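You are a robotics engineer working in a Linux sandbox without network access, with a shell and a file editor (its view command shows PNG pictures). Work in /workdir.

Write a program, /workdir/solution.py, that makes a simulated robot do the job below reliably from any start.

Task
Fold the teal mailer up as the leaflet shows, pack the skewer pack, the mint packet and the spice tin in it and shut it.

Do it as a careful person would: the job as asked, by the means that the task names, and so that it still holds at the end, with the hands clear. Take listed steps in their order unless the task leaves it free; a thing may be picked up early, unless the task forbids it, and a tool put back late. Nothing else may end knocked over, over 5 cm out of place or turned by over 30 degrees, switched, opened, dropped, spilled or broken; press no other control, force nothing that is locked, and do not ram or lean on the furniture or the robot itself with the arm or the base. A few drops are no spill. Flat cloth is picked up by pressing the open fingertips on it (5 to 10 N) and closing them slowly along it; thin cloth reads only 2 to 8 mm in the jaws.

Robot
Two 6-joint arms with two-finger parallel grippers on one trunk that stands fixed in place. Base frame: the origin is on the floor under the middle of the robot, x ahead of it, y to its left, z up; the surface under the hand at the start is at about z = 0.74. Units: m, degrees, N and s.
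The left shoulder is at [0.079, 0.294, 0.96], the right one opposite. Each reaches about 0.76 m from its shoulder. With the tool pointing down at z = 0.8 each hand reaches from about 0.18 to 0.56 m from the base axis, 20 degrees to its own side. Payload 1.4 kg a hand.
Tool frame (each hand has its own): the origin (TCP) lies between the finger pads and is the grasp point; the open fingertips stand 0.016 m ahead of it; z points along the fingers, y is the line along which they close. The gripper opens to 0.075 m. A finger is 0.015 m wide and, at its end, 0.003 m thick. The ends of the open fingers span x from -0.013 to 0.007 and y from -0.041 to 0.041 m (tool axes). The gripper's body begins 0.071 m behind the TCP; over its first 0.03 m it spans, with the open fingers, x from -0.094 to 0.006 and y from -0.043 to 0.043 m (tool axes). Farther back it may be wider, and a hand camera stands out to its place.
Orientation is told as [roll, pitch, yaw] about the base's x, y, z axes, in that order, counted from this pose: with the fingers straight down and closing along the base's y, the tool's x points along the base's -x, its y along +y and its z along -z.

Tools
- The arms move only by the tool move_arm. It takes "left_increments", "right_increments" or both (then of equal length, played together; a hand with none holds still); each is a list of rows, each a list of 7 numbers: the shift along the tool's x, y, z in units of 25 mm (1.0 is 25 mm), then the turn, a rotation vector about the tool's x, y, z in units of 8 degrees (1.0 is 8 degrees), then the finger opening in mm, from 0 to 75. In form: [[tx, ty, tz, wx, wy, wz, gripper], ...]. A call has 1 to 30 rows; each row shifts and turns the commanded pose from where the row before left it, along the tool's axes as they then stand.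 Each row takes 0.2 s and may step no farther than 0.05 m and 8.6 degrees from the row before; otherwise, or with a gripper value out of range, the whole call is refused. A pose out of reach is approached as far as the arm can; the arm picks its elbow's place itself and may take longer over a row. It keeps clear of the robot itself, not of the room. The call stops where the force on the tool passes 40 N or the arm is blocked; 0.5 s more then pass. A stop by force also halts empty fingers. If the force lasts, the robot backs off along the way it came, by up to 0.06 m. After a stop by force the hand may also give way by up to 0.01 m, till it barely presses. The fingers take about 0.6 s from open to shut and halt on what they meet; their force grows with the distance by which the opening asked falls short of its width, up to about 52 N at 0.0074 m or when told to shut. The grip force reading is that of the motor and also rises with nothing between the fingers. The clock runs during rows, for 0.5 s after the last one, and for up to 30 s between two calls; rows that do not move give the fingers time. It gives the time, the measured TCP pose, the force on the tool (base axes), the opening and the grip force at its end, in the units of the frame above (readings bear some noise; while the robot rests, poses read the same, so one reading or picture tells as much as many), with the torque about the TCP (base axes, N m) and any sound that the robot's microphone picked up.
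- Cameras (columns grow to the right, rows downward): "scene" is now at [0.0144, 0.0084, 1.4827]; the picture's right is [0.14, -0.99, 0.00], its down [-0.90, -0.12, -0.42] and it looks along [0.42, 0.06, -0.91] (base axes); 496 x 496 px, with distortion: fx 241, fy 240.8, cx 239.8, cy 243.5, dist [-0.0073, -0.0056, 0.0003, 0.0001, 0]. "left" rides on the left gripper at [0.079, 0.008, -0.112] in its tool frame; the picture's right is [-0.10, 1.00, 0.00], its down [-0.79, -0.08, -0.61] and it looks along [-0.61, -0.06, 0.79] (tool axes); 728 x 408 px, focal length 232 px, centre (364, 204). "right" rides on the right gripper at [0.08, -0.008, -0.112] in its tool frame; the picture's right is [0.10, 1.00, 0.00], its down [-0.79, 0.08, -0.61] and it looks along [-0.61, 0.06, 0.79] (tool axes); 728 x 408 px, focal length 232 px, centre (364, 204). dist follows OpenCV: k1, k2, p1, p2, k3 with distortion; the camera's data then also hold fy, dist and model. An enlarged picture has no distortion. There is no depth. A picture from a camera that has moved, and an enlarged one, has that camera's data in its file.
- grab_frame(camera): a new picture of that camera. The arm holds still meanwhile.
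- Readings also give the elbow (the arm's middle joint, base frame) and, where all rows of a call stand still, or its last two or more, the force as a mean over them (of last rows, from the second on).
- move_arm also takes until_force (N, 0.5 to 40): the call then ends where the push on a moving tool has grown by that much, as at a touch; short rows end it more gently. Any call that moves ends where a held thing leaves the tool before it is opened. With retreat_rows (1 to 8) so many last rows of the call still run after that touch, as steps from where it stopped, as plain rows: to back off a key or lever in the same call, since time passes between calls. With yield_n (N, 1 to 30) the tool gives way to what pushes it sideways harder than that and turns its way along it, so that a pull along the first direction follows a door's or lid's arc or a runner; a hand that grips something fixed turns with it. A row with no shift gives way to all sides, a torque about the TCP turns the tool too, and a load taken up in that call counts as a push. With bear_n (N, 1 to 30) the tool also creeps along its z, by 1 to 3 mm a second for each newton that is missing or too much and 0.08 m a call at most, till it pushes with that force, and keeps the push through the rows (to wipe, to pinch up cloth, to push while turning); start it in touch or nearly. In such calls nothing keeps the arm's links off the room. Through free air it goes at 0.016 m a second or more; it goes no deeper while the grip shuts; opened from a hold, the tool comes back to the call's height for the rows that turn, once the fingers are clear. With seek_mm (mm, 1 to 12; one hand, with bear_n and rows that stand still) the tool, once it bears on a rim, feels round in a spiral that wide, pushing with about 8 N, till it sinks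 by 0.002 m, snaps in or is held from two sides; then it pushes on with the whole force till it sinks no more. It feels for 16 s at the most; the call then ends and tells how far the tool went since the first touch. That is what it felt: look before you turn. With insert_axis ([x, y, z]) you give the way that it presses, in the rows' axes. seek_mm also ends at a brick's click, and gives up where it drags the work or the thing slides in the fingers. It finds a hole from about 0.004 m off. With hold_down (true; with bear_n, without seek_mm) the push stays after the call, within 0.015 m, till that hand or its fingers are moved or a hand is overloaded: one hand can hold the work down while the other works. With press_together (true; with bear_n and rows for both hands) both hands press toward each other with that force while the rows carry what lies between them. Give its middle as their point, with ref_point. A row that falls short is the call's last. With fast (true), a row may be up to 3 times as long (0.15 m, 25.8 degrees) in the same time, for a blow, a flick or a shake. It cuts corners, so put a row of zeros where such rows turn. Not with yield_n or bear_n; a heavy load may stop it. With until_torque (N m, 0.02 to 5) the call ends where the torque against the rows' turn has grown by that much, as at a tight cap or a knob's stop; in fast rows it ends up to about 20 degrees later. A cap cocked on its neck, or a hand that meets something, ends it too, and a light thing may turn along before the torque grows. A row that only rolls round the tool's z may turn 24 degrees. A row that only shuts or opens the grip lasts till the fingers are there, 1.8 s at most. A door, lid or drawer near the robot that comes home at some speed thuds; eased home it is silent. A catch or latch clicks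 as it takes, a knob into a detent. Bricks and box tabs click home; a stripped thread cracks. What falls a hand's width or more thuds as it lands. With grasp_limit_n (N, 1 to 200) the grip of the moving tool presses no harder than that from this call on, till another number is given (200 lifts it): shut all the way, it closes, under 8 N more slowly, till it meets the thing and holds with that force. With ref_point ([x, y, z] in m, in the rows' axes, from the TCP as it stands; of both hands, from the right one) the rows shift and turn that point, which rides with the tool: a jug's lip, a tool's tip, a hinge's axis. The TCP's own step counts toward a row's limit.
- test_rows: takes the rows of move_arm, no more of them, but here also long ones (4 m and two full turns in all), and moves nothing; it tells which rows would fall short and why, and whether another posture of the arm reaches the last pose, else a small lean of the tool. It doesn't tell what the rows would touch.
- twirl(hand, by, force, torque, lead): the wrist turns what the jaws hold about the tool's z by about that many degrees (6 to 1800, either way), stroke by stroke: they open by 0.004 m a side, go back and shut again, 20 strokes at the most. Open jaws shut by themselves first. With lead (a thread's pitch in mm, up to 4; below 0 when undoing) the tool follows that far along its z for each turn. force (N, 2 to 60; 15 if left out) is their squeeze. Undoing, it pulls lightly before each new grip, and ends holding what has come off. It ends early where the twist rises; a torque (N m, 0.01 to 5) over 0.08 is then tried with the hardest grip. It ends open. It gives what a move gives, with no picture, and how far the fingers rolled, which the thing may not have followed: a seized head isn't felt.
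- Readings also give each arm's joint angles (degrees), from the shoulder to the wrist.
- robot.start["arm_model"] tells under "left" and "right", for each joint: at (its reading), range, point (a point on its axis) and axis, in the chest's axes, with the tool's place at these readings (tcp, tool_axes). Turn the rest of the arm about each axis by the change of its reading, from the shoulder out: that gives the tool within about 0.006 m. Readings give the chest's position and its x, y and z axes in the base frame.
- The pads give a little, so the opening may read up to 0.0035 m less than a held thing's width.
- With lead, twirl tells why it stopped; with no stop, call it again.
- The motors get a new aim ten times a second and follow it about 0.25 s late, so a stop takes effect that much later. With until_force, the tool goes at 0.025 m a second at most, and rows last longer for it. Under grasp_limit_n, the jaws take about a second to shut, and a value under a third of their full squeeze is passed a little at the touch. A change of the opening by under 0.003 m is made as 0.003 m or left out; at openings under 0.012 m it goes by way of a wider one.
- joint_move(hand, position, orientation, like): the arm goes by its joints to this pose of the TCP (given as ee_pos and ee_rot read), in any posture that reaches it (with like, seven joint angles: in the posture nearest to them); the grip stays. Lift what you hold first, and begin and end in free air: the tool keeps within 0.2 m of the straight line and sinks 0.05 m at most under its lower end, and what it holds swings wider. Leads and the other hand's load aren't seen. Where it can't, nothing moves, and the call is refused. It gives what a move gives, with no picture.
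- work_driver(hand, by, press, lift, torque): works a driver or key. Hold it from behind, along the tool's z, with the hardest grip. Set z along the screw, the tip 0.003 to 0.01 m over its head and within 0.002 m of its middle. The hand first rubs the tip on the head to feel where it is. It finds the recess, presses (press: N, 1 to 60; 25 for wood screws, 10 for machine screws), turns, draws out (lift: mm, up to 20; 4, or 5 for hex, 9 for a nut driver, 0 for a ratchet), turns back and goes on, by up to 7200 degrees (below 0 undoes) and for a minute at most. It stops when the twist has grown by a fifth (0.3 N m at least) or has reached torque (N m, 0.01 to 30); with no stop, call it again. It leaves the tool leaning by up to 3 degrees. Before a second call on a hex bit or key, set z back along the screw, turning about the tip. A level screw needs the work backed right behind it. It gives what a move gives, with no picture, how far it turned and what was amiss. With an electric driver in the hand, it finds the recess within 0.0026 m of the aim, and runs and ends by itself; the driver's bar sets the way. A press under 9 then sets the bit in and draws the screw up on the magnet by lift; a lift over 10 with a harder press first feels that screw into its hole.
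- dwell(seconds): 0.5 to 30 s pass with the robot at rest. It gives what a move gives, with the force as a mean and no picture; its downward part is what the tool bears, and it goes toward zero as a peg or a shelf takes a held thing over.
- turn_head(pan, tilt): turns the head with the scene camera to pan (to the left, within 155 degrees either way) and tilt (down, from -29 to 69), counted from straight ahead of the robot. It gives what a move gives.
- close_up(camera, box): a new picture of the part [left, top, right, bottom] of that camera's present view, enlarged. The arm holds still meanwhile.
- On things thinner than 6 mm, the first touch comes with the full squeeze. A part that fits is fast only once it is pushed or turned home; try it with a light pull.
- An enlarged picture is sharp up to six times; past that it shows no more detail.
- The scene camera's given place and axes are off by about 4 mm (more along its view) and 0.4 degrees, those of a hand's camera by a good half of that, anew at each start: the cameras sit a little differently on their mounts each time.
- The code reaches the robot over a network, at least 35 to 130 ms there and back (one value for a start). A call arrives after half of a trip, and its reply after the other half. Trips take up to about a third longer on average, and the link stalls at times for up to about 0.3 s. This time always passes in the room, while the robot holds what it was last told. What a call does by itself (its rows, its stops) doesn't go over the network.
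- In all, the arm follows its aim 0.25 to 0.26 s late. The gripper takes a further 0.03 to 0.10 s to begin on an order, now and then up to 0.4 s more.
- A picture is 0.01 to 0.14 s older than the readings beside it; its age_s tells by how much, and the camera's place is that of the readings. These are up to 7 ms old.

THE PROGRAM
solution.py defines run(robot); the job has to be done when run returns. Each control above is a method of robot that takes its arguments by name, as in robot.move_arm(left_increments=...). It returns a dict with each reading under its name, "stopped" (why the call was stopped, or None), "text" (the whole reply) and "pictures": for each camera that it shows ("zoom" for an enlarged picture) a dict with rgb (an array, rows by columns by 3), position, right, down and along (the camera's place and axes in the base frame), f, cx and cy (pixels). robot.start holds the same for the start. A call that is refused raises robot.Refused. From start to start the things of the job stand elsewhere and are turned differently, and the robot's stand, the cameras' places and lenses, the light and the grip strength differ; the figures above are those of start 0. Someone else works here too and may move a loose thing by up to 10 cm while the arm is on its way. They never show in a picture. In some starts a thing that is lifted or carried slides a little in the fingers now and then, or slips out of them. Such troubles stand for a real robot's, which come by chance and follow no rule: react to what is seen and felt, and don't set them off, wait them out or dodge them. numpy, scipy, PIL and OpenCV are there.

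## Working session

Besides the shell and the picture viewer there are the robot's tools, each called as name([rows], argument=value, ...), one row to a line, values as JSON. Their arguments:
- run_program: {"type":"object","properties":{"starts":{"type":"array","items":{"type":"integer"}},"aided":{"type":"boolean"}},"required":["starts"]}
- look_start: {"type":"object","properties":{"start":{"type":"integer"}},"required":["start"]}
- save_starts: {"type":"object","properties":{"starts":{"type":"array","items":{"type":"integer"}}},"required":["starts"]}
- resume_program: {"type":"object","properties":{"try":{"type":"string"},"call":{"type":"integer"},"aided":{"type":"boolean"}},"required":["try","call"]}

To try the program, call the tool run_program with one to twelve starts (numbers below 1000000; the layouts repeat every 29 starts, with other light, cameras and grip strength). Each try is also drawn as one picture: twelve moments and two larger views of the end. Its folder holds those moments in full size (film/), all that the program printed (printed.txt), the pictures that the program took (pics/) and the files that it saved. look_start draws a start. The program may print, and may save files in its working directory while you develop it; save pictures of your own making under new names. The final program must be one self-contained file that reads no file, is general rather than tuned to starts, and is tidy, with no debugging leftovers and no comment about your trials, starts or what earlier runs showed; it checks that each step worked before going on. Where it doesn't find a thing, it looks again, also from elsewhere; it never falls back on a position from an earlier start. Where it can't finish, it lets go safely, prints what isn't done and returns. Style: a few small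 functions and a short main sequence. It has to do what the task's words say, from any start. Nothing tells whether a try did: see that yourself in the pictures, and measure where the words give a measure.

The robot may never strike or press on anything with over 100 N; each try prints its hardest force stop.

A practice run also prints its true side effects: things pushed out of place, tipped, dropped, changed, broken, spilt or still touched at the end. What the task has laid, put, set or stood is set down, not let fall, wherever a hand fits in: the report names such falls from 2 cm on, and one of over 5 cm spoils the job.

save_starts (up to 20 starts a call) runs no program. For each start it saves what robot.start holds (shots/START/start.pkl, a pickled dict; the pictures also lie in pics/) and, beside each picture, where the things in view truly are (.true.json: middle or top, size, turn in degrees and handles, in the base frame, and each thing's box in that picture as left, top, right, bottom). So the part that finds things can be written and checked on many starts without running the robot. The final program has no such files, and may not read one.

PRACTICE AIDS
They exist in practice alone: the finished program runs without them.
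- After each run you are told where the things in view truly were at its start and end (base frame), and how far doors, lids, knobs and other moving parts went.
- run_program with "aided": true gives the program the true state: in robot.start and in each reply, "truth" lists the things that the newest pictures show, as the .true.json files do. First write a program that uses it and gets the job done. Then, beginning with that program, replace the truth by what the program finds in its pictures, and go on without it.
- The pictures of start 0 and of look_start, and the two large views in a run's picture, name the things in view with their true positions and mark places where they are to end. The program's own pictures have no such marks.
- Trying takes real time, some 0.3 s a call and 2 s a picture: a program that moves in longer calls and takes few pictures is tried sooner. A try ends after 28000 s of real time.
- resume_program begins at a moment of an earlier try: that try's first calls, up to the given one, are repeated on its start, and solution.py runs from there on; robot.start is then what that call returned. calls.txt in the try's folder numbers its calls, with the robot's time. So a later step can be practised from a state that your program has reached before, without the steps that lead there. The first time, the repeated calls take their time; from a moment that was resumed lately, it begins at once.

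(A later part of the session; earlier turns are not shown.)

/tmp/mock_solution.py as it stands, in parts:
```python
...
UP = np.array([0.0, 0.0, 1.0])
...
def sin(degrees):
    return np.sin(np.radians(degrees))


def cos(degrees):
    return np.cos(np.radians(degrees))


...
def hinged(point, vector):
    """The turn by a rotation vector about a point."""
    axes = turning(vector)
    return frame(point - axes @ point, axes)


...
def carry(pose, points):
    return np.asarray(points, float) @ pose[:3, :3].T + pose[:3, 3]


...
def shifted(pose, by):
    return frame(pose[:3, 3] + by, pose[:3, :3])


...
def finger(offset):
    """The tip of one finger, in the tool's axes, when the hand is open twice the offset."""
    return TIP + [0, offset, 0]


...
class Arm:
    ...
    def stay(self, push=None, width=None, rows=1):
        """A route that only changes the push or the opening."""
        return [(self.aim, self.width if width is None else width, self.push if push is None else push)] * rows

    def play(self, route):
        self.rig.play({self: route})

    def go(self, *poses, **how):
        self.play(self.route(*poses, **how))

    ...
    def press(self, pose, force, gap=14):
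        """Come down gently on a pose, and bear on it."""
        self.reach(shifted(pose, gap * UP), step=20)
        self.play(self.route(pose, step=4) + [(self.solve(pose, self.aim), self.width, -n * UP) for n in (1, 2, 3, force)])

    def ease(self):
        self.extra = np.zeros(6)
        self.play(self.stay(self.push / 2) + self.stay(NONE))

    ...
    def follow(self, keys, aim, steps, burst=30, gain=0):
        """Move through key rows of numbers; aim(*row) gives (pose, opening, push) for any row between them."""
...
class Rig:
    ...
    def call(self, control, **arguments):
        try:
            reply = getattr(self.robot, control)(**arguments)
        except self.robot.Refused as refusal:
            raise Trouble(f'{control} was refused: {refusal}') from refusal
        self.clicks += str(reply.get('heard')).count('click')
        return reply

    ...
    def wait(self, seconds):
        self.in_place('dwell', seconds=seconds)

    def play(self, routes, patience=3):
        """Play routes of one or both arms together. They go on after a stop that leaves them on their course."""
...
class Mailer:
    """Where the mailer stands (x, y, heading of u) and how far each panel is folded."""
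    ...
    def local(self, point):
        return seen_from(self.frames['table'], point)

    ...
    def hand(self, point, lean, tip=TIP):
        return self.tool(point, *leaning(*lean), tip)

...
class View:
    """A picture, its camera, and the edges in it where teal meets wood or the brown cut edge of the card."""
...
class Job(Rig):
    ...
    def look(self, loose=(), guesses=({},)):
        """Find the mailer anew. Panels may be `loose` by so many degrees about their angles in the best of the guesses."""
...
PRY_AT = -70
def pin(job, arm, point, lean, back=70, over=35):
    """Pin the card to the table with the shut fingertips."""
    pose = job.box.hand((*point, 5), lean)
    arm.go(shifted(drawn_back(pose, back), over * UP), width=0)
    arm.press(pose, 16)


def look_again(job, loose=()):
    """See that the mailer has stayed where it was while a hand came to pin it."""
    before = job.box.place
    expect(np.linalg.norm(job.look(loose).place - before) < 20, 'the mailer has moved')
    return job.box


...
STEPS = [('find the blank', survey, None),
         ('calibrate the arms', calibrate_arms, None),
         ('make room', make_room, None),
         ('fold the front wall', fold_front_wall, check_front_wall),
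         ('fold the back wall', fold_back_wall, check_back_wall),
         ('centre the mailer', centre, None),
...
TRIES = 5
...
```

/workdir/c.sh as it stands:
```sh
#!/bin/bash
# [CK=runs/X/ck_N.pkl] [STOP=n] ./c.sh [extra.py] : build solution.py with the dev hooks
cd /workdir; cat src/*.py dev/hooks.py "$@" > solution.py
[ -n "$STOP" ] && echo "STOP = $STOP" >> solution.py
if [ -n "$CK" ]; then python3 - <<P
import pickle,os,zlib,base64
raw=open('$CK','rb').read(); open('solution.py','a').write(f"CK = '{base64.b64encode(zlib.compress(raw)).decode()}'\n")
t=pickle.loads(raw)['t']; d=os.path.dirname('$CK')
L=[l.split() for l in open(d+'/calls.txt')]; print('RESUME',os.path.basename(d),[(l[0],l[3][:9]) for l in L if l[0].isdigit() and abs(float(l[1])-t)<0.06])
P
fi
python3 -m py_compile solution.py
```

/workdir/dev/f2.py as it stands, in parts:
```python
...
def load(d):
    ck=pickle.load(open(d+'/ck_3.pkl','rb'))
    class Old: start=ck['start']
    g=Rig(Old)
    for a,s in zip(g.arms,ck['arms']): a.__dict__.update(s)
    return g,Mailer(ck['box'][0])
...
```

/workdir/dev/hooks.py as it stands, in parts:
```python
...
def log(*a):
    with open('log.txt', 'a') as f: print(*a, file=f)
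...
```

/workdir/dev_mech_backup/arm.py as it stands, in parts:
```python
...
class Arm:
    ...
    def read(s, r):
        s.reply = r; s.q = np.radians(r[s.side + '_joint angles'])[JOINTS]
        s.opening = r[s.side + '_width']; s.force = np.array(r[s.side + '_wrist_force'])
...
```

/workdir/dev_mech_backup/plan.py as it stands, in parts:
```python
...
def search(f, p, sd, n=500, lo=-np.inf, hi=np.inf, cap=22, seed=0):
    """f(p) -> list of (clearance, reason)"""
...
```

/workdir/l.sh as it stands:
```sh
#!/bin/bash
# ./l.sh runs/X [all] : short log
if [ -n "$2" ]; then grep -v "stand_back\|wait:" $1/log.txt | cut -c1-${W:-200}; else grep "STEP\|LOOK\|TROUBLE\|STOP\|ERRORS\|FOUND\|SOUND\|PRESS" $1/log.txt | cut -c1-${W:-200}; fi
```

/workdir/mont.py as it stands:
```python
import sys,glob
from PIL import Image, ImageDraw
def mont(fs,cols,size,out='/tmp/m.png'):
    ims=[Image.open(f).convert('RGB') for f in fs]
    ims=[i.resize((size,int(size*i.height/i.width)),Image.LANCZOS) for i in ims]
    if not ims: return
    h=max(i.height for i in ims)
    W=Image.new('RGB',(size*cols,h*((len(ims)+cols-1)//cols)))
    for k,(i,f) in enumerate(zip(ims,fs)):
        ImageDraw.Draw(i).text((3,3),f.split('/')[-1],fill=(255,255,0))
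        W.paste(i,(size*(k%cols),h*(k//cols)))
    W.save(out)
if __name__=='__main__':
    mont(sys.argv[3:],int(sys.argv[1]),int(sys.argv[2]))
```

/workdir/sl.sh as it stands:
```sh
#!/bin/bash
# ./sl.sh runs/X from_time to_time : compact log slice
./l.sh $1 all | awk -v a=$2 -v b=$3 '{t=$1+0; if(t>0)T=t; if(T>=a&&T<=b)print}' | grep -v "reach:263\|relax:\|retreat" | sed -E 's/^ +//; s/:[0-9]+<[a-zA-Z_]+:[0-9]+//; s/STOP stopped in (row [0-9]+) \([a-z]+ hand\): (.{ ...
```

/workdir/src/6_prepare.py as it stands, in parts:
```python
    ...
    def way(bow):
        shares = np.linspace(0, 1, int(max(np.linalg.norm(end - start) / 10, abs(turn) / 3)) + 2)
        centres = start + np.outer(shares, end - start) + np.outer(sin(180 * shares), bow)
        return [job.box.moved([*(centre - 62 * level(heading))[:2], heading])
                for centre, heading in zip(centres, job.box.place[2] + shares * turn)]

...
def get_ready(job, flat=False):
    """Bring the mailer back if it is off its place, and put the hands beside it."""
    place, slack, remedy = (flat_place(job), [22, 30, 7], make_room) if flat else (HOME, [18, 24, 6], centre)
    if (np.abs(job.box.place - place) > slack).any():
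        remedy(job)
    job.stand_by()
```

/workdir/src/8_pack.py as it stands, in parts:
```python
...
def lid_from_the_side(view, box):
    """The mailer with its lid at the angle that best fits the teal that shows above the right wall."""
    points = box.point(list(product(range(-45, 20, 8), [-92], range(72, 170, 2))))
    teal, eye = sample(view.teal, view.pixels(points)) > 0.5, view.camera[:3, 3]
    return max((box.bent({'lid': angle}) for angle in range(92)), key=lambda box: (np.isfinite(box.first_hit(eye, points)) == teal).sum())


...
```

```bash
cd /workdir; cat > dev/lidcheck.py <<'E'
exec(open('/workdir/dev/f2.py').read().split("if __name__")[0])
import json
for d in sorted(sum((glob.glob(p) for p in sys.argv[1:]), [])):
    try: ck=pickle.load(open(d+'/ck_17.pkl','rb'))
    except Exception: continue
    L=open(d+'/log.txt',errors='ignore').read().split('\n'); k=max(i for i,l in enumerate(L) if ' reach' in l[:14] and ' w75' in l); e=np.array(re.search(r' e(\S+)',L[k])[1].split(','),float)
    lid=[m for l in L for m in re.findall(r'lid=(-?\d+)',l.split('|')[-1]) if '|' in l][-1]
    m=[re.search(r'\[(.*?)\]',l)[1] for l in L[:k] if ' LOOK ' in l][-1]; box=Mailer(np.array(m.split(),float),ck['box'][1])
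    f=sorted(glob.glob(d+'/pics/*_right.png'),key=lambda s:int(s.split('/')[-1].split('_')[0]))[-1]; c=json.load(open(f[:-3]+'json')); c['rgb']=cv2.imread(f)[...,::-1].copy(); v=View(c)
    v.camera=shifted(box.hand((-20,-190,80),(80,57,0)),box.way(e))@ck['arms'][1]['mount']
    print(d[5:],'true',lid,'seen',lid_from_the_side(v,box).angles['lid'],end=' | ')
E
python3 dev/lidcheck.py 'runs/086*' 'runs/090*'; echo; grep -a "STEP [34]" runs/090_start20/log.txt; t=$(grep -a "STEP 3" runs/090_start20/log.txt | cut -d' ' -f1); W=160 ./sl.sh runs/090_start20 $t $((t+125)) | grep -v "stand_by\|stand_back\|ease"
```

```text
086_start1 true 82 seen 85 | 086_start11 true 91 seen 89 | 086_start15 true 91 seen 90 | 086_start17 true 91 seen 88 | 086_start2 true 91 seen 88 | 086_start4 true 91 seen 91 | 086_start5 true 91 seen 91 | 086_start7 true 91 seen 88 | 086_start9 true 91 seen 90 | 090_start10 true 91 seen 90 | 090_start12 true 91 seen 91 | 090_start18 true 55 seen 50 | 090_start19 true 56 seen 51 | 090_start21 true 91 seen 88 | 090_start23 true 91 seen 90 | 090_start26 true 91 seen 90 | 090_start27 true 91 seen 90 | 090_start28 true 91 seen 88 | 090_start5 true 52 seen 53 | 090_start9 true 91 seen 90 | 
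314 STEP 3 fold the front wall
314 LOOK bring [423.8  -2.3   0.1] d-5,-6,0  | 
314 LOOK bring [423.8  -2.2   0.1] d-5,-6,0  | 
314 STEP 3 fold the front wall
321 pin L p103,49,93 e3,1,2 w0 F-11,2,0 |
323 reach L p104,4,19 e-4,4,0 w0 F-12,5,2 |
323 reach L p112,-1,24 e4,-1,5 w0 F-12,6,3 |
324 reach L p108,0,17 e0,0,-2 w0 F-1,1,3 |
327 press L p106,1,2 e-2,1,-3 w0 F-2,2,20 |
327 LOOK look_again [423.9  -2.2   0.1] d-5,-6,0  | 
330 raise_front_edge R p-135,-68,62 e-4,2,0 w30 F-4,-7,0 |
332 reach R p-129,-71,18 e-3,-1,0 w30 F0,2,4 |
332 reach R p-127,-68,18 e-1,2,0 w30 F-1,-1,3 |
333 reach R p-127,-70,18 e-1,0,0 w30 F0,-1,4 |
335 press R p-127,-70,2 e-1,0,-2 w30 F1,1,6 |
337 raise_front_edge R p-117,-69,2 e0,1,1 w30 F-7,-5,3 |
338 raise_front_edge L p104,1,1 e-3,1,-4 w0 F1,0,19 R p-114,-68,3 e3,2,1 w31 F-14,-6,3 |
341 follow R p-111,-70,33 e4,0,4 w31 F-1,5,-2 | front=3 back=7 x=431 base=7
343 follow R p-105,-70,64 e4,0,4 w31 F-1,4,-2 | front=7 back=14 base=14
346 follow R p-68,-56,109 e29,14,20 w30 F0,1,-4 q54,19,119,18,114,-38 sent54,17,118,18,116,-39 | front=-1 back=0 base=0
348 follow R p-57,-58,129 e23,12,14 w30 F-1,1,-5 q53,17,116,22,114,-40 sent52,15,115,23,114,-41 |
351 follow R p-41,-61,144 e17,9,7 w30 F-6,-6,-1 |
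352 follow R p-36,-63,148 e15,7,5 w30 F-7,-6,-1 |
360 raise_front_edge L p107,2,2 e-1,2,-3 w0 F-3,2,20 |
362 follow R p-107,-71,44 e2,-1,1 w30 F1,-1,4 |
363 raise_front_edge R p-126,-82,79 e3,8,5 w30 F1,5,-1 |
363 LOOK raise_front_edge [425.1  -2.5   0.3] d-5,-5,-1  | 
TROUBLE the front edge has not risen raise_front_edge
366 in_place R p-130,-86,78 e1,3,4 w44 F2,4,-1 |
372 in_place L p108,-7,10 e1,-7,5 w14 F-6,3,4 |
383 LOOK check_front_wall:1189 [425.   -3.    0.4] d-5,-6,-1 front=-3(-1) | 
TROUBLE the front wall does not stand check_front_wall:1190
388 in_place L p-272,535,228 e0,2,8 w28 F-1,0,0 |
393 in_place R p-289,-529,227 e-3,2,8 w58 F0,0,-2 |
404 pin L p102,46,91 e2,-2,0 w0 F-11,2,0 |
405 reach L p107,2,16 e-1,2,-3 w0 F-12,5,3 |
406 reach L p111,0,18 e3,0,-1 w0 F10,-2,-2 |
407 reach L p106,1,15 e-2,1,-4 w0 F13,-3,-4 |
408 reach L p103,1,16 e-5,1,-3 w0 F3,-1,-4 |
408 reach L p111,-1,25 e3,-1,6 w0 F0,1,-3 |
410 reach L p112,-3,23 e4,-3,4 w0 F0,2,3 |
410 reach L p109,-1,19 e1,-1,0 w0 F1,0,2 |
413 press L p105,4,2 e-3,4,-3 w0 F-2,1,19 |
413 LOOK look_again [425.2  -3.2   0.4] d-5,-6,-1 front=-3 | 
417 raise_front_edge R p-135,-70,62 e-4,0,0 w30 F-5,-6,0 |
418 reach R p-127,-68,20 e-1,2,2 w30 F-1,2,3 |
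419 reach R p-125,-69,17 e1,1,-1 w30 F-1,1,2 |
420 reach R p-126,-70,18 e1,0,0 w30 F-5,-4,1 |
422 press R p-127,-71,2 e-1,-1,-2 w30 F-1,1,6 |
423 raise_front_edge R p-117,-69,2 e0,1,0 w30 F-7,-4,3 |
424 raise_front_edge L p101,4,-1 e-6,3,-6 w0 F4,1,20 R p-115,-69,2 e2,1,0 w31 F-15,-7,2 |
427 follow R p-110,-71,34 e5,-1,5 w31 F0,4,-2 | front=3 back=7 y=2 base=7
429 follow R p-105,-72,62 e4,-2,1 w31 F-2,4,-4 | front=7 back=14 x=434 base=14
432 follow R p-65,-53,110 e32,17,21 w30 F1,1,-4 q54,18,119,17,114,-40 sent54,17,118,18,115,-40 | front=-1 back=0 x=432 base=0
434 follow R p-54,-60,130 e26,10,15 w30 F-3,0,-5 q52,17,116,21,114,-42 sent51,15,115,23,113,-42 |
437 follow R p-39,-64,144 e19,6,6 w30 F-7,-6,-1 |
438 follow R p-33,-64,150 e18,6,6 w30 F-6,-4,-1 |
```

```bash
cd /workdir; cat > dev/pry.py <<'E'
import sys, glob, re
for d in sorted(sum((glob.glob(p) for p in sys.argv[1:]), []), key=lambda s:(s[:8], int(re.search(r'start(\d+)', s)[1]))):
    L = open(d + '/log.txt', errors='ignore').read().split('\n')
    st = {}; out = []
    for l in L:
        if '|' in l:
            for k, v in re.findall(r'(\w+)=(-?\d+)', l.split('|')[-1]): st[k] = int(v)
        if 'raise_front_edge' not in l: continue
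        m = re.search(r' R p(-?\d+),(-?\d+),(-?\d+) e(-?\d+),(-?\d+),(-?\d+)', l)
        if ' press' in l[:14] and m: out.append(f"\n  x{st['x']} z{m[3]}")
        if ' L p' in l and m: out.append(f"z{m[3]}")
        if ' follow' in l[:14] and m: out.append(f"{st.get('base',0)}/{st.get('front',0)}({m[4]},{m[6]})")
    if out: print(d[5:].replace('_start', '/'), ' '.join(out).replace('\n  ', '', 1))
E
python3 dev/pry.py 'runs/086*' 'runs/090*'
```

```text
086/1 x394 z1 z0 6/3(4,-1) 13/6(2,-3) 20/8(-2,-8) 28/8(-7,-8) 36/8(-12,-8) 40/8(-11,-5) 11/0(1,2)
086/2 x401 z4 z6 6/3(5,1) 0/0(30,15) 0/0(32,17) 0/0(26,9) 0/0(21,5) 0/0(19,6) 0/0(-1,1) 
  x401 z4 z5 6/3(6,2) 13/6(4,-2) 21/6(1,-2) 28/6(-5,-5) 38/8(-7,-2) 42/8(-6,0) 12/0(-2,1)
086/4 x408 z5 z7 5/2(5,-3) 12/6(3,-5) 19/6(-1,-9) 26/6(-8,-14) 34/8(-14,-12) 38/8(-13,-9) 11/0(-3,-1)
086/5 x432 z2 z2 7/3(4,1) 14/7(4,2) 22/7(1,0) 30/7(-3,-2) 39/7(-7,-2) 41/7(-8,-1) 12/0(-2,-1)
086/7 x395 z3 z4 7/3(5,3) 14/7(4,2) 22/7(1,0) 29/7(-4,-3) 37/7(-9,-5) 42/7(-7,-1) 12/0(-3,1)
086/9 x413 z2 z3 6/3(5,2) 0/0(26,15) 0/0(28,16) 0/0(25,12) 0/0(18,5) 0/0(15,3) 0/0(1,1) 
  x413 z2 z3 6/3(4,1) 13/6(2,-1) 20/6(-2,-4) 29/6(-6,-5) 37/8(-11,-6) 40/8(-12,-5) 11/0(-5,-2)
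086/10 x404 z2 z0 7/3(6,1) 14/7(6,1) 22/7(3,-3) 32/7(3,-5) 43/7(6,-4) 46/7(7,-3) 17/1(4,2)
086/11 x408 z5 z6 6/2(7,0) 13/6(5,-1) 20/6(1,-5) 26/8(-7,-10) 37/8(-9,-6) 40/8(-10,-5) 12/0(-2,1)
086/12 x415 z4 z4 6/2(5,-1) 13/6(4,-3) 20/8(0,-6) 27/8(-7,-12) 36/8(-10,-8) 39/8(-11,-5) 11/0(-2,-1)
086/15 x403 z2 z4 7/3(6,6) 14/7(4,4) 22/7(1,1) 29/7(-6,-5) 39/7(-7,-1) 39/7(-11,-3) 12/0(1,4)
086/17 x417 z4 z5 7/3(5,3) 13/6(3,1) 21/6(0,-3) 29/6(-6,-6) 38/6(-9,-4) 40/6(-11,-3) 11/0(-3,0)
086/18 x423 z4 z5 7/3(6,4) 13/7(4,1) 21/7(1,-2) 30/7(-3,-2) 38/7(-7,-2) 40/7(-10,-4) 11/0(-2,-2)
090/5 x432 z1 z2 6/2(4,-2) 13/6(2,-3) 20/8(-1,-5) 27/8(-8,-10) 36/8(-13,-9) 38/8(-14,-8) 11/0(-3,-1)
090/9 x421 z2 z3 6/2(6,-1) 13/6(3,-3) 20/6(0,-6) 27/6(-6,-9) 37/8(-10,-6) 39/8(-12,-6) 12/0(-2,0)
090/10 x404 z0 z0 7/3(8,1) 14/6(8,1) 22/6(5,-2) 30/6(0,-5) 40/6(2,-6) 44/6(3,-6) 16/1(3,1)
090/12 x406 z4 z4 6/2(5,0) 13/6(3,-2) 21/8(0,-4) 28/8(-6,-8) 37/8(-9,-6) 41/8(-9,-4) 12/0(-2,0)
090/18 x421 z5 z5 6/2(4,0) 13/6(2,-2) 19/6(-3,-8) 28/8(-7,-8) 36/8(-12,-8) 39/8(-14,-8) 11/0(-4,-3)
090/19 x429 z3 z5 5/2(5,-3) 12/6(3,-3) 19/6(-1,-7) 27/6(-7,-10) 36/8(-11,-8) 39/8(-11,-6) 11/0(-3,-1)
090/20 x429 z2 z3 7/3(4,4) 14/7(4,4) 0/-1(29,20) 0/-1(23,14) 0/-1(17,7) 0/-1(15,5) 0/-1(2,1) 
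  x431 z2 z2 7/3(5,5) 14/7(4,1) 0/-1(32,21) 0/-1(26,15) 0/-1(19,6) 0/-1(18,6) 0/-1(0,-2) 
  x432 z2 z3 7/3(5,5) 0/0(30,20) 0/0(31,20) 0/0(25,14) 0/0(18,7) 0/0(17,4) 0/0(2,2) 
  x434 z2 z2 7/3(5,5) 0/-1(32,23) 0/-1(33,22) 0/-1(25,14) 0/-1(17,1) 0/-1(15,0) 0/-1(-2,-3) 
  x436 z2 z2 6/3(5,2) 14/7(4,1) 0/-1(31,18) 0/-1(24,10) 0/-1(18,3) 0/-1(15,1) 0/-1(1,0)
090/21 x419 z4 z4 7/3(4,1) 13/6(3,-1) 22/6(0,0) 30/6(-3,-1) 39/8(-7,-2) 41/8(-9,-2) 11/0(-4,-2)
090/23 x392 z5 z6 7/3(3,3) 14/7(2,2) 21/7(-3,-4) 29/7(-7,-5) 38/7(-11,-4) 40/7(-12,-4) 11/0(-5,0)
090/26 x426 z4 z5 6/2(4,0) 12/6(2,-3) 20/8(-2,-5) 28/8(-7,-7) 37/8(-10,-6) 39/8(-12,-6) 11/0(-3,-1)
090/27 x395 z3 z3 6/3(4,1) 13/6(2,-1) 20/8(-2,-4) 26/8(-10,-12) 35/8(-15,-11) 38/8(-15,-7) 11/0(3,3)
090/28 x404 z1 z2 7/3(4,2) 14/6(3,1) 23/6(2,0) 34/6(8,0) 44/6(9,-1) 47/6(7,-2) 16/1(2,1)
```

```bash
cd /workdir; sed -n 215,345p src/7_fold.py; grep -n "def finger" -A3 src/*.py; grep -n "^TIP" src/*.py
```

```text
def rolled(side, outer, over):
    """A side flap's angles, with the outer wall at `outer` and the inner wall `over` that."""
    top = min(0.82 * over, 90)
    return {('outer', side): outer, ('top', side): top, ('inner', side): over - top}


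def raise_side_edge(job, arm, holder):
    """Pry a side flap's end up by its edge, so that it stays a little raised; tells whether the finger kept its hold."""
    box, side, down = job.box, arm.side, holder.push
    inward, pad = box.way([0, -side, 0]), finger(20 * side)

    def edge(angle, force, up, out=0):
        point = (0, side * (176 + 73 * cos(angle) + out), floor + 73 * sin(angle))
        along, across = cos(0.85 * angle), sin(0.85 * angle)
        push = (force * along + up * across) * inward + (up * along - force * across) * UP
        return box.astride(side, point, 8 + angle / 8, angle ** 2 / 235, pad), 40, push

    floor = 2
    arm.go(shifted(edge(0, 0, 0, 13)[0], 88 * UP), width=40)
    arm.press(edge(0, 0, 0, 10)[0], 3)
    floor = box.local(carry(arm.pose, pad))[2]
    arm.go(edge(0, 0, 0)[0], push=2 * inward - 4 * UP, step=3)
    job.play({arm: arm.stay(8.5 * inward - 3 * UP), holder: holder.stay(down - 2.5 * inward)})
    arm.follow([(0, 8.5, -1), (4, 8.5, 1), (30, 8, 1), (68, 6, 1)], edge, [3.5, 9, 9], burst=4)
    job.wait(2)
    held = (carry(arm.pose, pad) - carry(arm.goal, pad)) @ inward < 10
    holder.play(holder.stay(down))
    arm.follow([(68, 3, 0), (35, 0, 0)], edge, 8)
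    arm.go(shifted(arm.goal, -40 * inward), step=25)
    return held


# A side flap's two angles, the hand's tilt, the opening and the downward force. The force slides the fingers deep, and
# the outward tilt lets the inner wall rise as its tabs ride over the base.
ROLL = [(0, 25, 50, 0, 0), (20, 38, 57, 10, 0), (45, 42, 60, 50, 0), (70, 45, 60, 75, 0), (90, 55, 58, 75, 0), (90, 90, 37, 63, 0),
        (90, 135, 7, 42, 3), (90, 148, -5, 38, 5), (90, 160, -13, 32, 0), (90, 170, -13, 24, 0), (90, 180, -13, 18, 0)]


def roll_side(job, arm):
    """Roll a side flap up and over the ears between the open fingers."""
    box, side = job.box, arm.side

    def aim(outer, over, tilt, width, down):
        point = box.local(box.bent(rolled(side, outer, over)).point((18, 223 * side, 0), ('inner', side)))
        return box.astride(side, point, tilt, 38, finger(-side * width / 2)), width, -down * UP

    if box.angles['top', side] + box.angles['inner', side] > 85:  # curled already, so the lower finger has to raise it
        keys, out = ROLL[4:], box.way([0, 85 * side, -25])
    else:
        keys, out = [key for key in ROLL if key[0] > box.angles['outer', side] - 15], box.way([0, 40 * side, 0])
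    start, width, _ = aim(*keys[0])
    start = shifted(start, (8 if keys[0][0] else -4) * UP)
    arm.go(shifted(start, out + 25 * UP), width=width, step=25, turn=6)
    arm.reach(shifted(start, out))
    arm.go(start, step=10)
    for last, key in zip(keys, keys[1:]):
        arm.glide([last, key], aim)
        expect(arm.off(arm.aim) < (15 if key[0] < 90 else 25 + 2 * key[-1]), 'the side flap jams')


def seat(job, arm, tilt, height=16):
    """The pose with the fingers astride a rolled side wall and the palm on its top."""
    return job.box.astride(arm.side, (18, (90.5 - 0.36 * tilt) * arm.side, height), tilt, 38, finger(-9 * arm.side))


def squeeze_side(job, arm):
    """Squeeze a rolled side wall while no load holds its tabs on the base, which brings them over the slots."""
    arm.ease()
    arm.play(arm.route(seat(job, arm, -4, 20), step=4) + [(arm.solve(seat(job, arm, -4, 20), arm.aim), 6, NONE)] * 5)


def press_home(job, arm, tilt, width, force):
    """Bear on a rolled side wall with the palm. Tilted outward, the fingers keep its tabs over the slots."""
    route = arm.route(seat(job, arm, tilt), step=4, push=-6 * UP)
    rows = [(arm.width, 10), (arm.width, force), *[(width, force)] * 3]
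    with suppress(Trouble):  # the sudden give can stop the arm
        arm.play(route + [(route[-1][0], opening, -n * UP) for opening, n in rows])


def pin_base(job, holder):
    over_wall(job, holder)
    pin(job, holder, (7, 34 * holder.side), sided(holder.side, -66, 35, 20))


def lock_side(job, arm, holder):
    """Press a rolled side wall ever harder until both its tabs have clicked home, then level its top."""
    press_home(job, arm, -11, 18, 14)
    for tilt, width, force in ((-11, 15, 18), (-8, 15, 22), (-11, 14, 26), (-5, 14, 26), (-9, 15, 26)):
        if job.clicks < 2:
            squeeze_side(job, arm)
            press_home(job, arm, tilt, width, force)
        if job.clicks < 2 and holder is job.right and tilt == -11:  # leaning walls lift the ears, which prop the top
            if holder.push.any():
                unpin(job, holder)
            draw_walls_upright(job)
    press_home(job, arm, 2, 18, 14)
    if job.clicks < 2 and not holder.push.any():
        pin_base(job, holder)


def fold_side_wall(job, side):
    arm, holder = job.hands(side)
    get_ready(job)
    pin_base(job, holder)
    if look_again(job, {(ear, side): 10 for ear in EARS}).corners(('inner', side))[:, 2].max() < TABLE + 18:
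        push_ears(job, arm, 82)
        expect(raise_side_edge(job, arm, holder), 'the finger has slipped off the side flap')
        job.box = job.box.bent(rolled(side, 1, 25))
    roll_side(job, arm)
    job.box = job.box.bent({**rolled(side, 90, 180), ('front ear', side): 90, ('back ear', side): 90})
    lock_side(job, arm, holder)
    arm.ease()
    arm.grip(36)
    arm.go(shifted(arm.goal, 75 * UP), job.box.hand((-40, 215 * side, 140), sided(side, -60, 42, -75)), step=25)
    if holder.push.any():
        unpin(job, holder)
    job.stand_by()


def check_side_wall(job, side):
    states = [(90, 180), (50, 113), (50, 60), (50, 25), (25, 25), (1, 25), (0, 0)]
    box = job.guess({**dict.fromkeys(rolled(side, 0, 0), 10), 'front': 4, 'back': 4}, [rolled(side, *state).values() for state in states])
    expect(box.angles['outer', side] > 83 and box.angles['top', side] + box.angles['inner', side] > 160, 'a side wall does not stand')
    expect(job.clicks >= 2, 'the tabs of a side wall have not clicked home')
    job.clicks = 0
src/1_geometry.py:116:def finger(offset):
src/1_geometry.py-117-    """The tip of one finger, in the tool's axes, when the hand is open twice the offset."""
src/1_geometry.py-118-    return TIP + [0, offset, 0]
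src/1_geometry.py-119-
src/1_geometry.py:21:TIP = np.array([0.0, 0.0, 16.0])
```

```bash
cd /workdir; cat > dev/x_pry.py <<'E'

def _trial(job, tilt0, side, yaw, force, press=2, shots=False):
    (left, right), box = job.arms, job.box
    pad = finger(15) + [6 * np.sign(side), 0, 0]
    def hand(u, h, tilt, tip):
        p = box.hand((u, PRY_AT, h), (0, tilt, -90), tip); c = carry(p, tip)
        return hinged(c, np.radians(yaw) * UP) @ hinged(c, np.radians(side) * box.way([1, 0, 0])) @ p
    def edge(angle, tilt, deep, inward, up):
        return hand(61.5 - 193 * cos(angle), floor + 193 * sin(angle), tilt, pad - deep * UP), 30, box.way([inward * cos(angle) + up * sin(angle), inward / 8, up * cos(angle) - inward * sin(angle)])
    def shot():
        if shots: job.call('close_up', camera='right', box=[290, 130, 440, 280])
    log('TRIAL', tilt0, side, yaw, force, press)
    right.go(hand(-146, 40, tilt0, pad), width=30); right.press(hand(-141, 2, tilt0, pad), 3)
    floor, down = max(box.local(carry(right.pose, pad))[2], -4), left.push
    right.go(edge(0, tilt0, 0, 0, 0)[0], push=box.way([2, 0, -press]), step=3)
    job.play({right: right.stay(edge(0, tilt0, 0, force, -press)[2]), left: left.stay(down - box.way([2.5, 0, 0]))}); shot()
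    right.follow([(0, tilt0, 0, force, -1), (1.5, tilt0, 0, force, 1.5), (4, tilt0 + 2, 0, force, 2), (7, tilt0 + 5, .3, force, 2)], edge, [1, 2, 2, 9, 1.2], burst=12); shot()
    right.follow([(7, tilt0 + 5, .3, force, 2), (15, 22, 1, force, 2), (22, 26, 2, force, 2)], edge, [1, 2, 2, 9, 1.2], burst=10); shot()
    log('RESULT', tilt0, side, yaw, force, press, '->', round(TR.get('base', 0)))
    left.play(left.stay(down))
    right.follow([(22, 26, 2, 3, 0), (6, 14, 6, 0, 0)], edge, [4, 4, 2, 9, 1.2])
    right.go(shifted(right.goal, box.way([-20, 0, 0])), shifted(right.goal, box.way([-20, 0, 35])), step=25)
    right.go(hand(-118, 45, 8, pad)); right.go(hand(-118, 3, 8, pad), push=-3 * UP, step=8); job.wait(3); right.ease(); right.go(hand(-125, 40, 8, pad)); job.look()

def _exp(job):
    get_ready(job, flat=True); pin(job, job.left, (108, 0), (-80, 44, -40)); look_again(job)
    for t in TRIALS: _trial(job, *t)
STEPS[3] = ('exp', _exp, None); TRIES = 1
TRIALS = [(8, 0, 0, 9, 2, True), (8, 6, 8, 9, 2, True), (8, -6, -8, 9, 2, True), (2, 0, 0, 9), (8, 0, 0, 6.5), (8, 0, 0, 9), (14, 0, 0, 9), (2, 6, 8, 9, 4), (8, 0, 0, 12)]
E
CK=runs/090_start20/ck_3.pkl STOP=4 ./c.sh dev/x_pry.py
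```

```text
RESUME 090_start20 [('205', 'move_arm')]
```

resume_program(try="090_start20", call=205, aided=true)

```text
start 20: the program ran to its end; ended at 586 s after 191 calls; force stops 0; side effects: none; picture: runs/091_start20/film.png
truly, at the start (base frame, m): teal mailer middle [0.445, 0.09, 0.741], turned 33.0 degrees; skewer pack middle [0.363, -0.249, 0.748], turned -176.0 degrees; teal mailer inside top [0.442, 0.094, 0.743], turned 33.0 degrees; mint packet middle [0.613, 0.369, 0.748], turned -121.0 degrees; spice tin middle [0.453, 0.491, 0.748], turned -149.0 degrees; teal mailer left inner wall middle [0.262, -0.026, 0.741], turned to 0.0 degrees (shut 90.0, open 0.0); teal mailer left wall top middle [0.295, -0.005, 0.741], turned to 0.0 degrees (shut 90.0, open 0.0); teal mailer left outer wall middle [0.327, 0.015, 0.741], turned to 0.0 degrees (shut 90.0, open 0.0); teal mailer left front ear middle [0.388, -0.059, 0.741], turned to -0.0 degrees (shut 90.0, open 0.0); teal mailer left back ear middle [0.286, 0.102, 0.741], turned to 0.0 degrees (shut 90.0, open 0.0); teal mailer left lid wing middle [0.241, 0.189, 0.741], turned to 0.0 degrees (shut 90.0, open 0.0); teal mailer front wall middle [0.497, 0.009, 0.741], turned to 0.0 degrees (shut 90.0, open 0.0); teal mailer back wall middle [0.392, 0.172, 0.741], turned to -0.0 degrees (shut 90.0, open 0.0); teal mailer tuck flap middle [0.292, 0.33, 0.741], turned to -0.0 degrees (shut 90.0, open 0.0); teal mailer lid middle [0.341, 0.252, 0.741], turned to -0.0 degrees (shut 90.0, open 0.0); teal mailer right lid wing middle [0.441, 0.317, 0.741], turned to 0.0 degrees (shut 90.0, open 0.0)
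truly, at the end (base frame, m): teal mailer middle [0.446, 0.0, 0.741], turned -85.0 degrees; skewer pack middle [0.361, -0.368, 0.748], turned -176.0 degrees; teal mailer inside top [0.45, 0.0, 0.743], turned -85.0 degrees; mint packet middle [0.322, 0.469, 0.748], turned -121.0 degrees; spice tin middle [0.405, 0.576, 0.748], turned -178.0 degrees
truly, parts that move: teal mailer left inner wall turns from 90 (shut) to 0 (open) degrees: 0 at the start, 0 to 0.2 on the way, 0.2 at the end; teal mailer left wall top turns from 90 (shut) to 0 (open) degrees: 0 at the start, -0.2 to 0.6 on the way, 0.1 at the end; teal mailer left outer wall turns from 90 (shut) to 0 (open) degrees: 0 at the start, -0.1 to 0.8 on the way, 0.1 at the end; teal mailer left front ear turns from 90 (shut) to 0 (open) degrees: -0 at the start, -0 to 0.1 on the way, 0.1 at the end; teal mailer left back ear turns from 90 (shut) to 0 (open) degrees: 0 at the start, -0.1 to 0.4 on the way, 0.4 at the end; teal mailer left lid wing turns from 90 (shut) to 0 (open) degrees: 0 at the start, 0 to 0.3 on the way, 0.3 at the end; teal mailer front wall turns from 90 (shut) to 0 (open) degrees: 0 at the start, -0.8 to 6.9 on the way, 0.5 at the end; teal mailer back wall turns from 90 (shut) to 0 (open) degrees: -0 at the start, -0 to 13.6 on the way, 0 at the end
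the arm stopped: stopped in row 10 (right hand): the arm was blocked (hand on something outside); the commanded pose is now the measured one
Not done: exp, fold the back wall, centre the mailer, fold the left ears, fold the right ears, square the walls up, lock the left wall, lock the right wall, pack the skewer pack, pack the mint packet, pack the spice tin, fold the tuck flap, fold the left wing, fold the right wing, shut the lid
```

```bash
cd /workdir; grep -a "TRIAL\|RESULT\|follow\|_trial.* L p\|press\|TROUBLE" runs/091_start20/log.txt | sed -E 's/:[0-9]+<[a-zA-Z_]+:[0-9]+//' | cut -c1-130 | head -80; ls runs/091_start20/pics
```

```text
  321 reach L p104,4,18 e-4,4,-1 w0 F-13,5,3 |
  322 reach L p113,0,23 e5,0,4 w0 F-10,4,3 |
  323 reach L p108,1,18 e0,1,-1 w0 F-4,2,2 |
  326 press L p106,3,1 e-2,3,-4 w0 F-1,2,20 |
TRIAL 8 0 0 9 2
  330 reach R p-130,-71,19 e-4,-1,1 w30 F-1,3,3 |
  331 reach R p-125,-68,18 e1,2,0 w30 F-1,1,3 |
  332 reach R p-126,-70,19 e0,0,0 w30 F0,1,3 |
  334 press R p-127,-70,2 e-1,0,-2 w30 F-1,0,6 |
  337 _trial L p103,3,0 e-5,3,-5 w0 F4,1,19 R p-114,-70,2 e2,0,0 w31 F-13,-5,2 |
  339 follow R p-112,-71,31 e4,-1,4 w31 F-1,4,-2 | front=3 back=7 base=7
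  342 follow R p-106,-71,62 e4,-1,4 w31 F-1,4,-2 | front=7 back=14 x=432 base=14
  344 follow R p-74,-62,94 e29,8,17 w30 F-1,-1,-4 q54,20,120,18,114,-38 sent54,18,120,17,115,-39 | front=-1 back=0 x=430 base=0
RESULT 8 0 0 9 2 -> 0
  345 _trial L p106,2,1 e-2,3,-4 w0 F-3,2,20 |
  347 follow R p-109,-67,16 e5,3,-2 w30 F-5,-6,1 |
TRIAL 8 6 8 9 2
  358 reach R p-131,-65,16 e-4,-3,-3 w30 F0,1,2 |
  359 reach R p-124,-60,21 e3,2,2 w30 F3,5,-4 |
  360 reach R p-127,-63,20 e0,-1,1 w30 F-2,0,2 |
  362 press R p-128,-62,2 e-1,0,-2 w30 F0,2,6 |
  365 _trial L p104,2,1 e-4,2,-4 w0 F3,3,19 R p-114,-60,3 e3,2,1 w31 F-11,-2,4 |
  367 follow R p-111,-62,31 e6,0,4 w31 F-1,4,-2 | front=3 back=6 y=2 base=6
  370 follow R p-75,-49,82 e36,13,24 w30 F1,3,-3 q52,18,127,7,105,-46 sent52,16,127,6,106,-46 | front=0 back=0 base=0
  372 follow R p-67,-49,102 e37,14,24 w30 F4,4,-3 q52,15,127,7,107,-47 sent52,13,127,8,108,-48 |
RESULT 8 6 8 9 2 -> 0
  373 _trial L p107,2,1 e-1,2,-4 w0 F0,2,19 |
  375 follow R p-113,-62,20 e2,0,2 w30 F-4,-4,2 |
TRIAL 8 -6 -8 9 2
  387 reach R p-127,-77,22 e0,1,3 w30 F1,1,3 |
  388 reach R p-126,-77,19 e1,1,0 w30 F-1,2,4 |
  390 press R p-128,-78,2 e-1,0,-3 w30 F-1,1,6 |
  392 _trial L p104,2,1 e-2,2,-4 w0 F1,2,18 R p-115,-76,3 e3,1,1 w31 F-12,-3,4 |
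  395 follow R p-113,-78,27 e3,0,0 w31 F-1,5,-3 | front=2 back=6 x=432 base=6
  398 follow R p-109,-77,56 e2,0,-1 w31 F-2,5,-3 | front=6 back=12 base=12
  400 follow R p-68,-58,94 e36,19,17 w30 F0,0,-5 q54,26,111,26,118,-31 sent54,24,111,27,119,-32 | front=0 back=0 base=0
RESULT 8 -6 -8 9 2 -> 0
  400 _trial L p105,2,1 e-1,2,-4 w0 F-7,3,19 |
  402 follow R p-109,-74,16 e7,4,-2 w30 F-6,-5,2 |
TRIAL 2 0 0 9 2
  414 reach R p-129,-73,13 e-3,-3,-4 w30 F-1,2,3 |
  415 reach R p-125,-69,16 e1,1,-1 w30 F-2,0,-5 |
  417 press R p-124,-67,1 e2,3,-1 w30 F-1,0,6 |
  419 _trial L p102,3,-1 e-3,3,-6 w0 F5,1,19 R p-113,-69,2 e3,1,0 w31 F-15,-7,3 |
  422 follow R p-51,-41,53 e64,29,27 w30 F8,5,-2 q47,31,109,22,99,-43 sent47,29,110,21,100,-43 | yaw=2
  425 follow R p-63,-49,87 e47,21,29 w30 F5,5,-1 q52,22,119,14,110,-40 sent53,20,120,15,112,-40 |
  427 follow R p-62,-50,104 e42,20,27 w30 F5,4,-3 q53,19,120,15,112,-40 sent53,17,121,16,114,-41 |
RESULT 2 0 0 9 2 -> 0
  427 _trial L p106,2,1 e0,2,-4 w0 F3,1,18 |
  429 follow R p-114,-73,20 e1,-3,1 w30 F-6,-4,1 |
TRIAL 8 0 0 6.5 2
  441 reach R p-127,-67,20 e-1,3,2 w30 F0,2,2 |
  442 reach R p-125,-68,18 e1,2,0 w30 F0,0,4 |
  442 reach R p-125,-70,18 e1,0,0 w30 F-1,1,4 |
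  445 press R p-127,-72,2 e0,-2,-3 w30 F-1,1,5 |
  447 _trial L p104,2,1 e-2,1,-4 w0 F2,2,20 R p-115,-70,2 e1,0,0 w30 F-8,-3,4 |
  449 follow R p-112,-70,30 e3,0,4 w30 F1,5,-4 | front=3 back=7 base=7
  452 follow R p-84,-58,76 e26,12,19 w30 F1,2,-2 q53,22,121,17,109,-39 sent53,20,121,16,111,-40 | front=0 back=0 base=0
  454 follow R p-74,-57,96 e29,13,19 w30 F2,3,-3 q53,19,121,17,112,-40 sent53,17,121,17,113,-41 |
RESULT 8 0 0 6.5 2 -> 0
  455 _trial L p106,2,1 e0,2,-4 w0 F-2,1,19 |
  457 follow R p-114,-74,16 e0,-4,-2 w30 F-4,-5,0 |
TRIAL 8 0 0 9 2
  468 reach R p-129,-71,16 e-3,-1,-2 w30 F0,1,3 |
  469 reach R p-126,-68,18 e0,2,-1 w30 F3,7,-3 |
  470 reach R p-124,-69,20 e2,1,2 w30 F1,0,-5 |
  471 reach R p-125,-69,22 e1,1,4 w30 F-6,-5,1 |
  472 reach R p-126,-70,19 e0,0,0 w30 F-1,1,4 |
  474 press R p-127,-70,1 e-1,0,-3 w30 F-1,2,7 |
  476 _trial L p102,3,-1 e-3,3,-6 w0 F5,2,18 R p-114,-70,2 e2,0,1 w31 F-14,-6,4 |
  479 follow R p-111,-71,26 e5,-1,0 w31 F-1,4,-2 | front=2 back=6 x=434 y=0 base=6
  481 follow R p-107,-72,56 e3,-2,-1 w31 F-1,5,-2 | front=6 back=12 base=12
  483 follow R p-74,-61,91 e29,9,15 w30 F1,5,-3 q53,20,122,15,112,-41 sent53,18,122,15,114,-42 | front=-1 back=0 base=0
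RESULT 8 0 0 9 2 -> 0
  484 _trial L p106,2,1 e0,1,-4 w0 F0,2,20 |
  486 follow R p-114,-72,18 e0,-2,0 w30 F-6,-5,1 |
TRIAL 14 0 0 9 2
  498 reach R p-129,-74,18 e-2,-4,-2 w30 F0,2,3 |
  498 reach R p-128,-72,18 e-2,-2,-2 w30 F-4,-5,3 |
  499 reach R p-125,-69,21 e1,1,1 w30 F-3,-6,1 |
249_zoom.json
249_zoom.png
257_zoom.json
257_zoom.png
259_zoom.json
259_zoom.png
263_zoom.json
263_zoom.png
272_zoom.json
272_zoom.png
281_zoom.json
281_zoom.png
283_zoom.json
283_zoom.png
286_zoom.json
286_zoom.png
296_zoom.json
296_zoom.png
303_zoom.json
303_zoom.png
305_zoom.json
305_zoom.png
308_zoom.json
308_zoom.png
318_zoom.json
318_zoom.png
337_zoom.json
337_zoom.png
357_zoom.json
357_zoom.png
379_zoom.json
379_zoom.png
400_zoom.json
400_zoom.png
420_zoom.json
420_zoom.png
```

```bash
cd /workdir; grep -a "RESULT\|TROUBLE" runs/091_start20/log.txt | tail -4;  grep -a -A14 "TRIAL 14" runs/091_start20/log.txt | sed -E 's/:[0-9]+<[a-zA-Z_]+:[0-9]+//' | cut -c1-130 | tail -8; cd runs/091_start20/pics; python3 /workdir/mont.py 3 400 257_zoom.png 259_zoom.png 263_zoom.png 281_zoom.png 283_zoom.png 286_zoom.png 303_zoom.png 305_zoom.png 308_zoom.png
```

```text
RESULT 8 0 0 9 2 -> 0
RESULT 14 0 0 9 2 -> 0
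RESULT 2 6 8 9 4 -> 0
TROUBLE the arm stopped: stopped in row 10 (right hand): the arm was blocked (hand on something outside); the commanded pose is now the measured one follow:314<_trial:1841
  504 _trial R p-116,-66,4 e1,4,1 w30 F-7,-5,5 |
  505 _trial L p103,0,1 e-1,0,-4 w0 F-1,3,18 R p-114,-66,5 e3,4,1 w31 F-14,-6,5 |
  507 follow R p-110,-67,31 e5,3,3 w31 F-2,4,-2 | front=3 back=6 base=6
  510 follow R p-105,-67,61 e5,3,4 w31 F-2,3,-3 | front=7 back=13 x=437 base=13
  512 follow R p-73,-58,94 e30,12,17 w30 F1,3,-3 q53,19,122,15,112,-42 sent53,18,122,14,114,-43 | front=-1 back=0 x=435 base=0
RESULT 14 0 0 9 2 -> 0
  513 _trial L p104,0,1 e0,0,-4 w0 F1,1,18 |
  514 follow R p-114,-72,19 e0,-2,1 w30 F-5,-5,2 |
```

View /tmp/m.png

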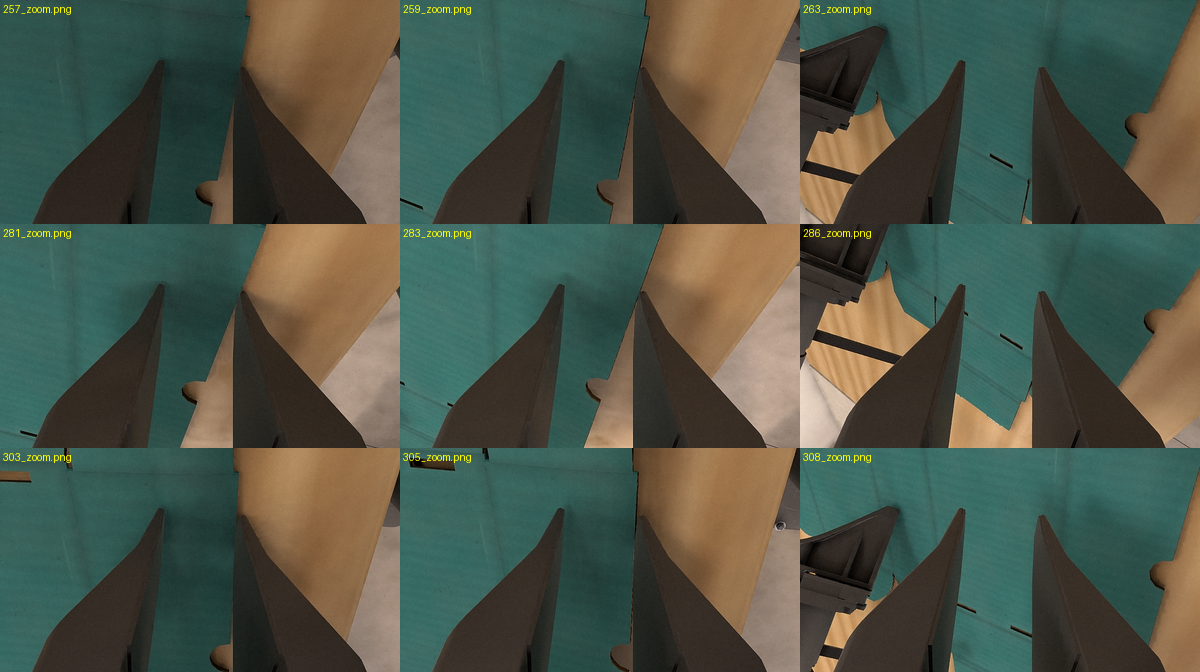

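```bash
cd /workdir; cat > dev/x_pry.py <<'E'

def _trial(job, name, keys, steps, side=0, corner=0):
    (left, right), box = job.arms, job.box
    pad = finger(15) + [corner, 0, 0]
    def hand(u, h, tilt, tip):
        p = box.hand((u, PRY_AT, h), (0, tilt, -90), tip); c = carry(p, tip)
        return hinged(c, -np.radians(side) * p[:3, 1]) @ p
    def edge(angle, tilt, deep, inward, up):
        return hand(61.5 - 193 * cos(angle), floor + 193 * sin(angle), tilt, pad - deep * UP), 30, box.way([inward * cos(angle) + up * sin(angle), inward / 8, up * cos(angle) - inward * sin(angle)])
    log('TRIAL', name); tilt0, force = keys[0][1], keys[0][3]
    right.go(hand(-146, 40, tilt0, pad), width=30); right.press(hand(-141, 2, tilt0, pad), 3)
    floor, down = max(box.local(carry(right.pose, pad))[2], -4), left.push
    right.go(edge(0, tilt0, 0, 0, 0)[0], push=box.way([2, 0, -2]), step=3)
    job.play({right: right.stay(edge(0, tilt0, 0, force, -2)[2]), left: left.stay(down - box.way([2.5, 0, 0]))})
    right.follow(keys, edge, steps); a = round(TR.get('base', 0)); job.wait(4); job.call('close_up', camera='right', box=[330, 130, 410, 210])
    log('RESULT', name, '->', a, round(TR.get('base', 0)))
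    left.play(left.stay(down))
    right.follow([(*keys[-1][:3], 3, 0), (6, 14, 6, 0, 0)], edge, [4, 4, 2, 9, 1.2])
    right.go(shifted(right.goal, box.way([-20, 0, 0])), shifted(right.goal, box.way([-20, 0, 35])), step=25)
    right.go(hand(-118, 45, 8, pad)); right.go(hand(-118, 3, 8, pad), push=-3 * UP, step=8); job.wait(3); right.ease(); right.go(hand(-125, 40, 8, pad)); job.look()

def _exp(job):
    get_ready(job, flat=True); pin(job, job.left, (108, 0), (-80, 44, -40)); look_again(job)
    for t in TRIALS: _trial(job, *t)
STEPS[3] = ('exp', _exp, None); TRIES = 1
def _K(f, t0=8, t1=26): return [(0, t0, 0, f, -1), (1, t0 + 3, 0, f, 1.5), (4, t1, 0, f, 2), (12, t1 + 1, 1, f, 2), (22, max(28, t1), 2, f, 2)]
TRIALS = [('fast', [(0, 8, 0, 9, -1), (1.5, 8, 0, 9, 1.5), (4, 10, 0, 9, 2), (15, 22, 1, 9, 2), (22, 26, 2, 9, 2)], [3, 5, 3, 9, 3]),
          ('early', _K(9), [2, 5, 2, 9, 3]), ('early slow', _K(9), [1, 2, 2, 9, 1.2]), ('early 11N', _K(11), [2, 5, 2, 9, 3]),
          ('early 22', _K(9, 8, 21), [2, 5, 2, 9, 3]), ('start 20', _K(9, 20, 26), [2, 5, 2, 9, 3]),
          ('side 25', _K(9, 8, 30), [2, 5, 2, 9, 3], 25, 6), ('early', _K(9), [2, 5, 2, 9, 3])]
E
CK=runs/090_start20/ck_3.pkl STOP=4 ./c.sh dev/x_pry.py; python3 - <<'E'
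exec(open('/workdir/dev/f2.py').read().split("if __name__")[0])
box=Mailer([430,0,0]); p=box.hand((-130,-70,0),(0,20,-90)); q=hinged(p[:3,3],-np.radians(25)*p[:3,1])@p; print((q[:3,:3]*100).T)
E
```

```text
RESUME 090_start20 [('205', 'move_arm')]
[[ 14. -91. -40.]
 [-94.   0. -34.]
 [ 31.  42. -85.]]
```

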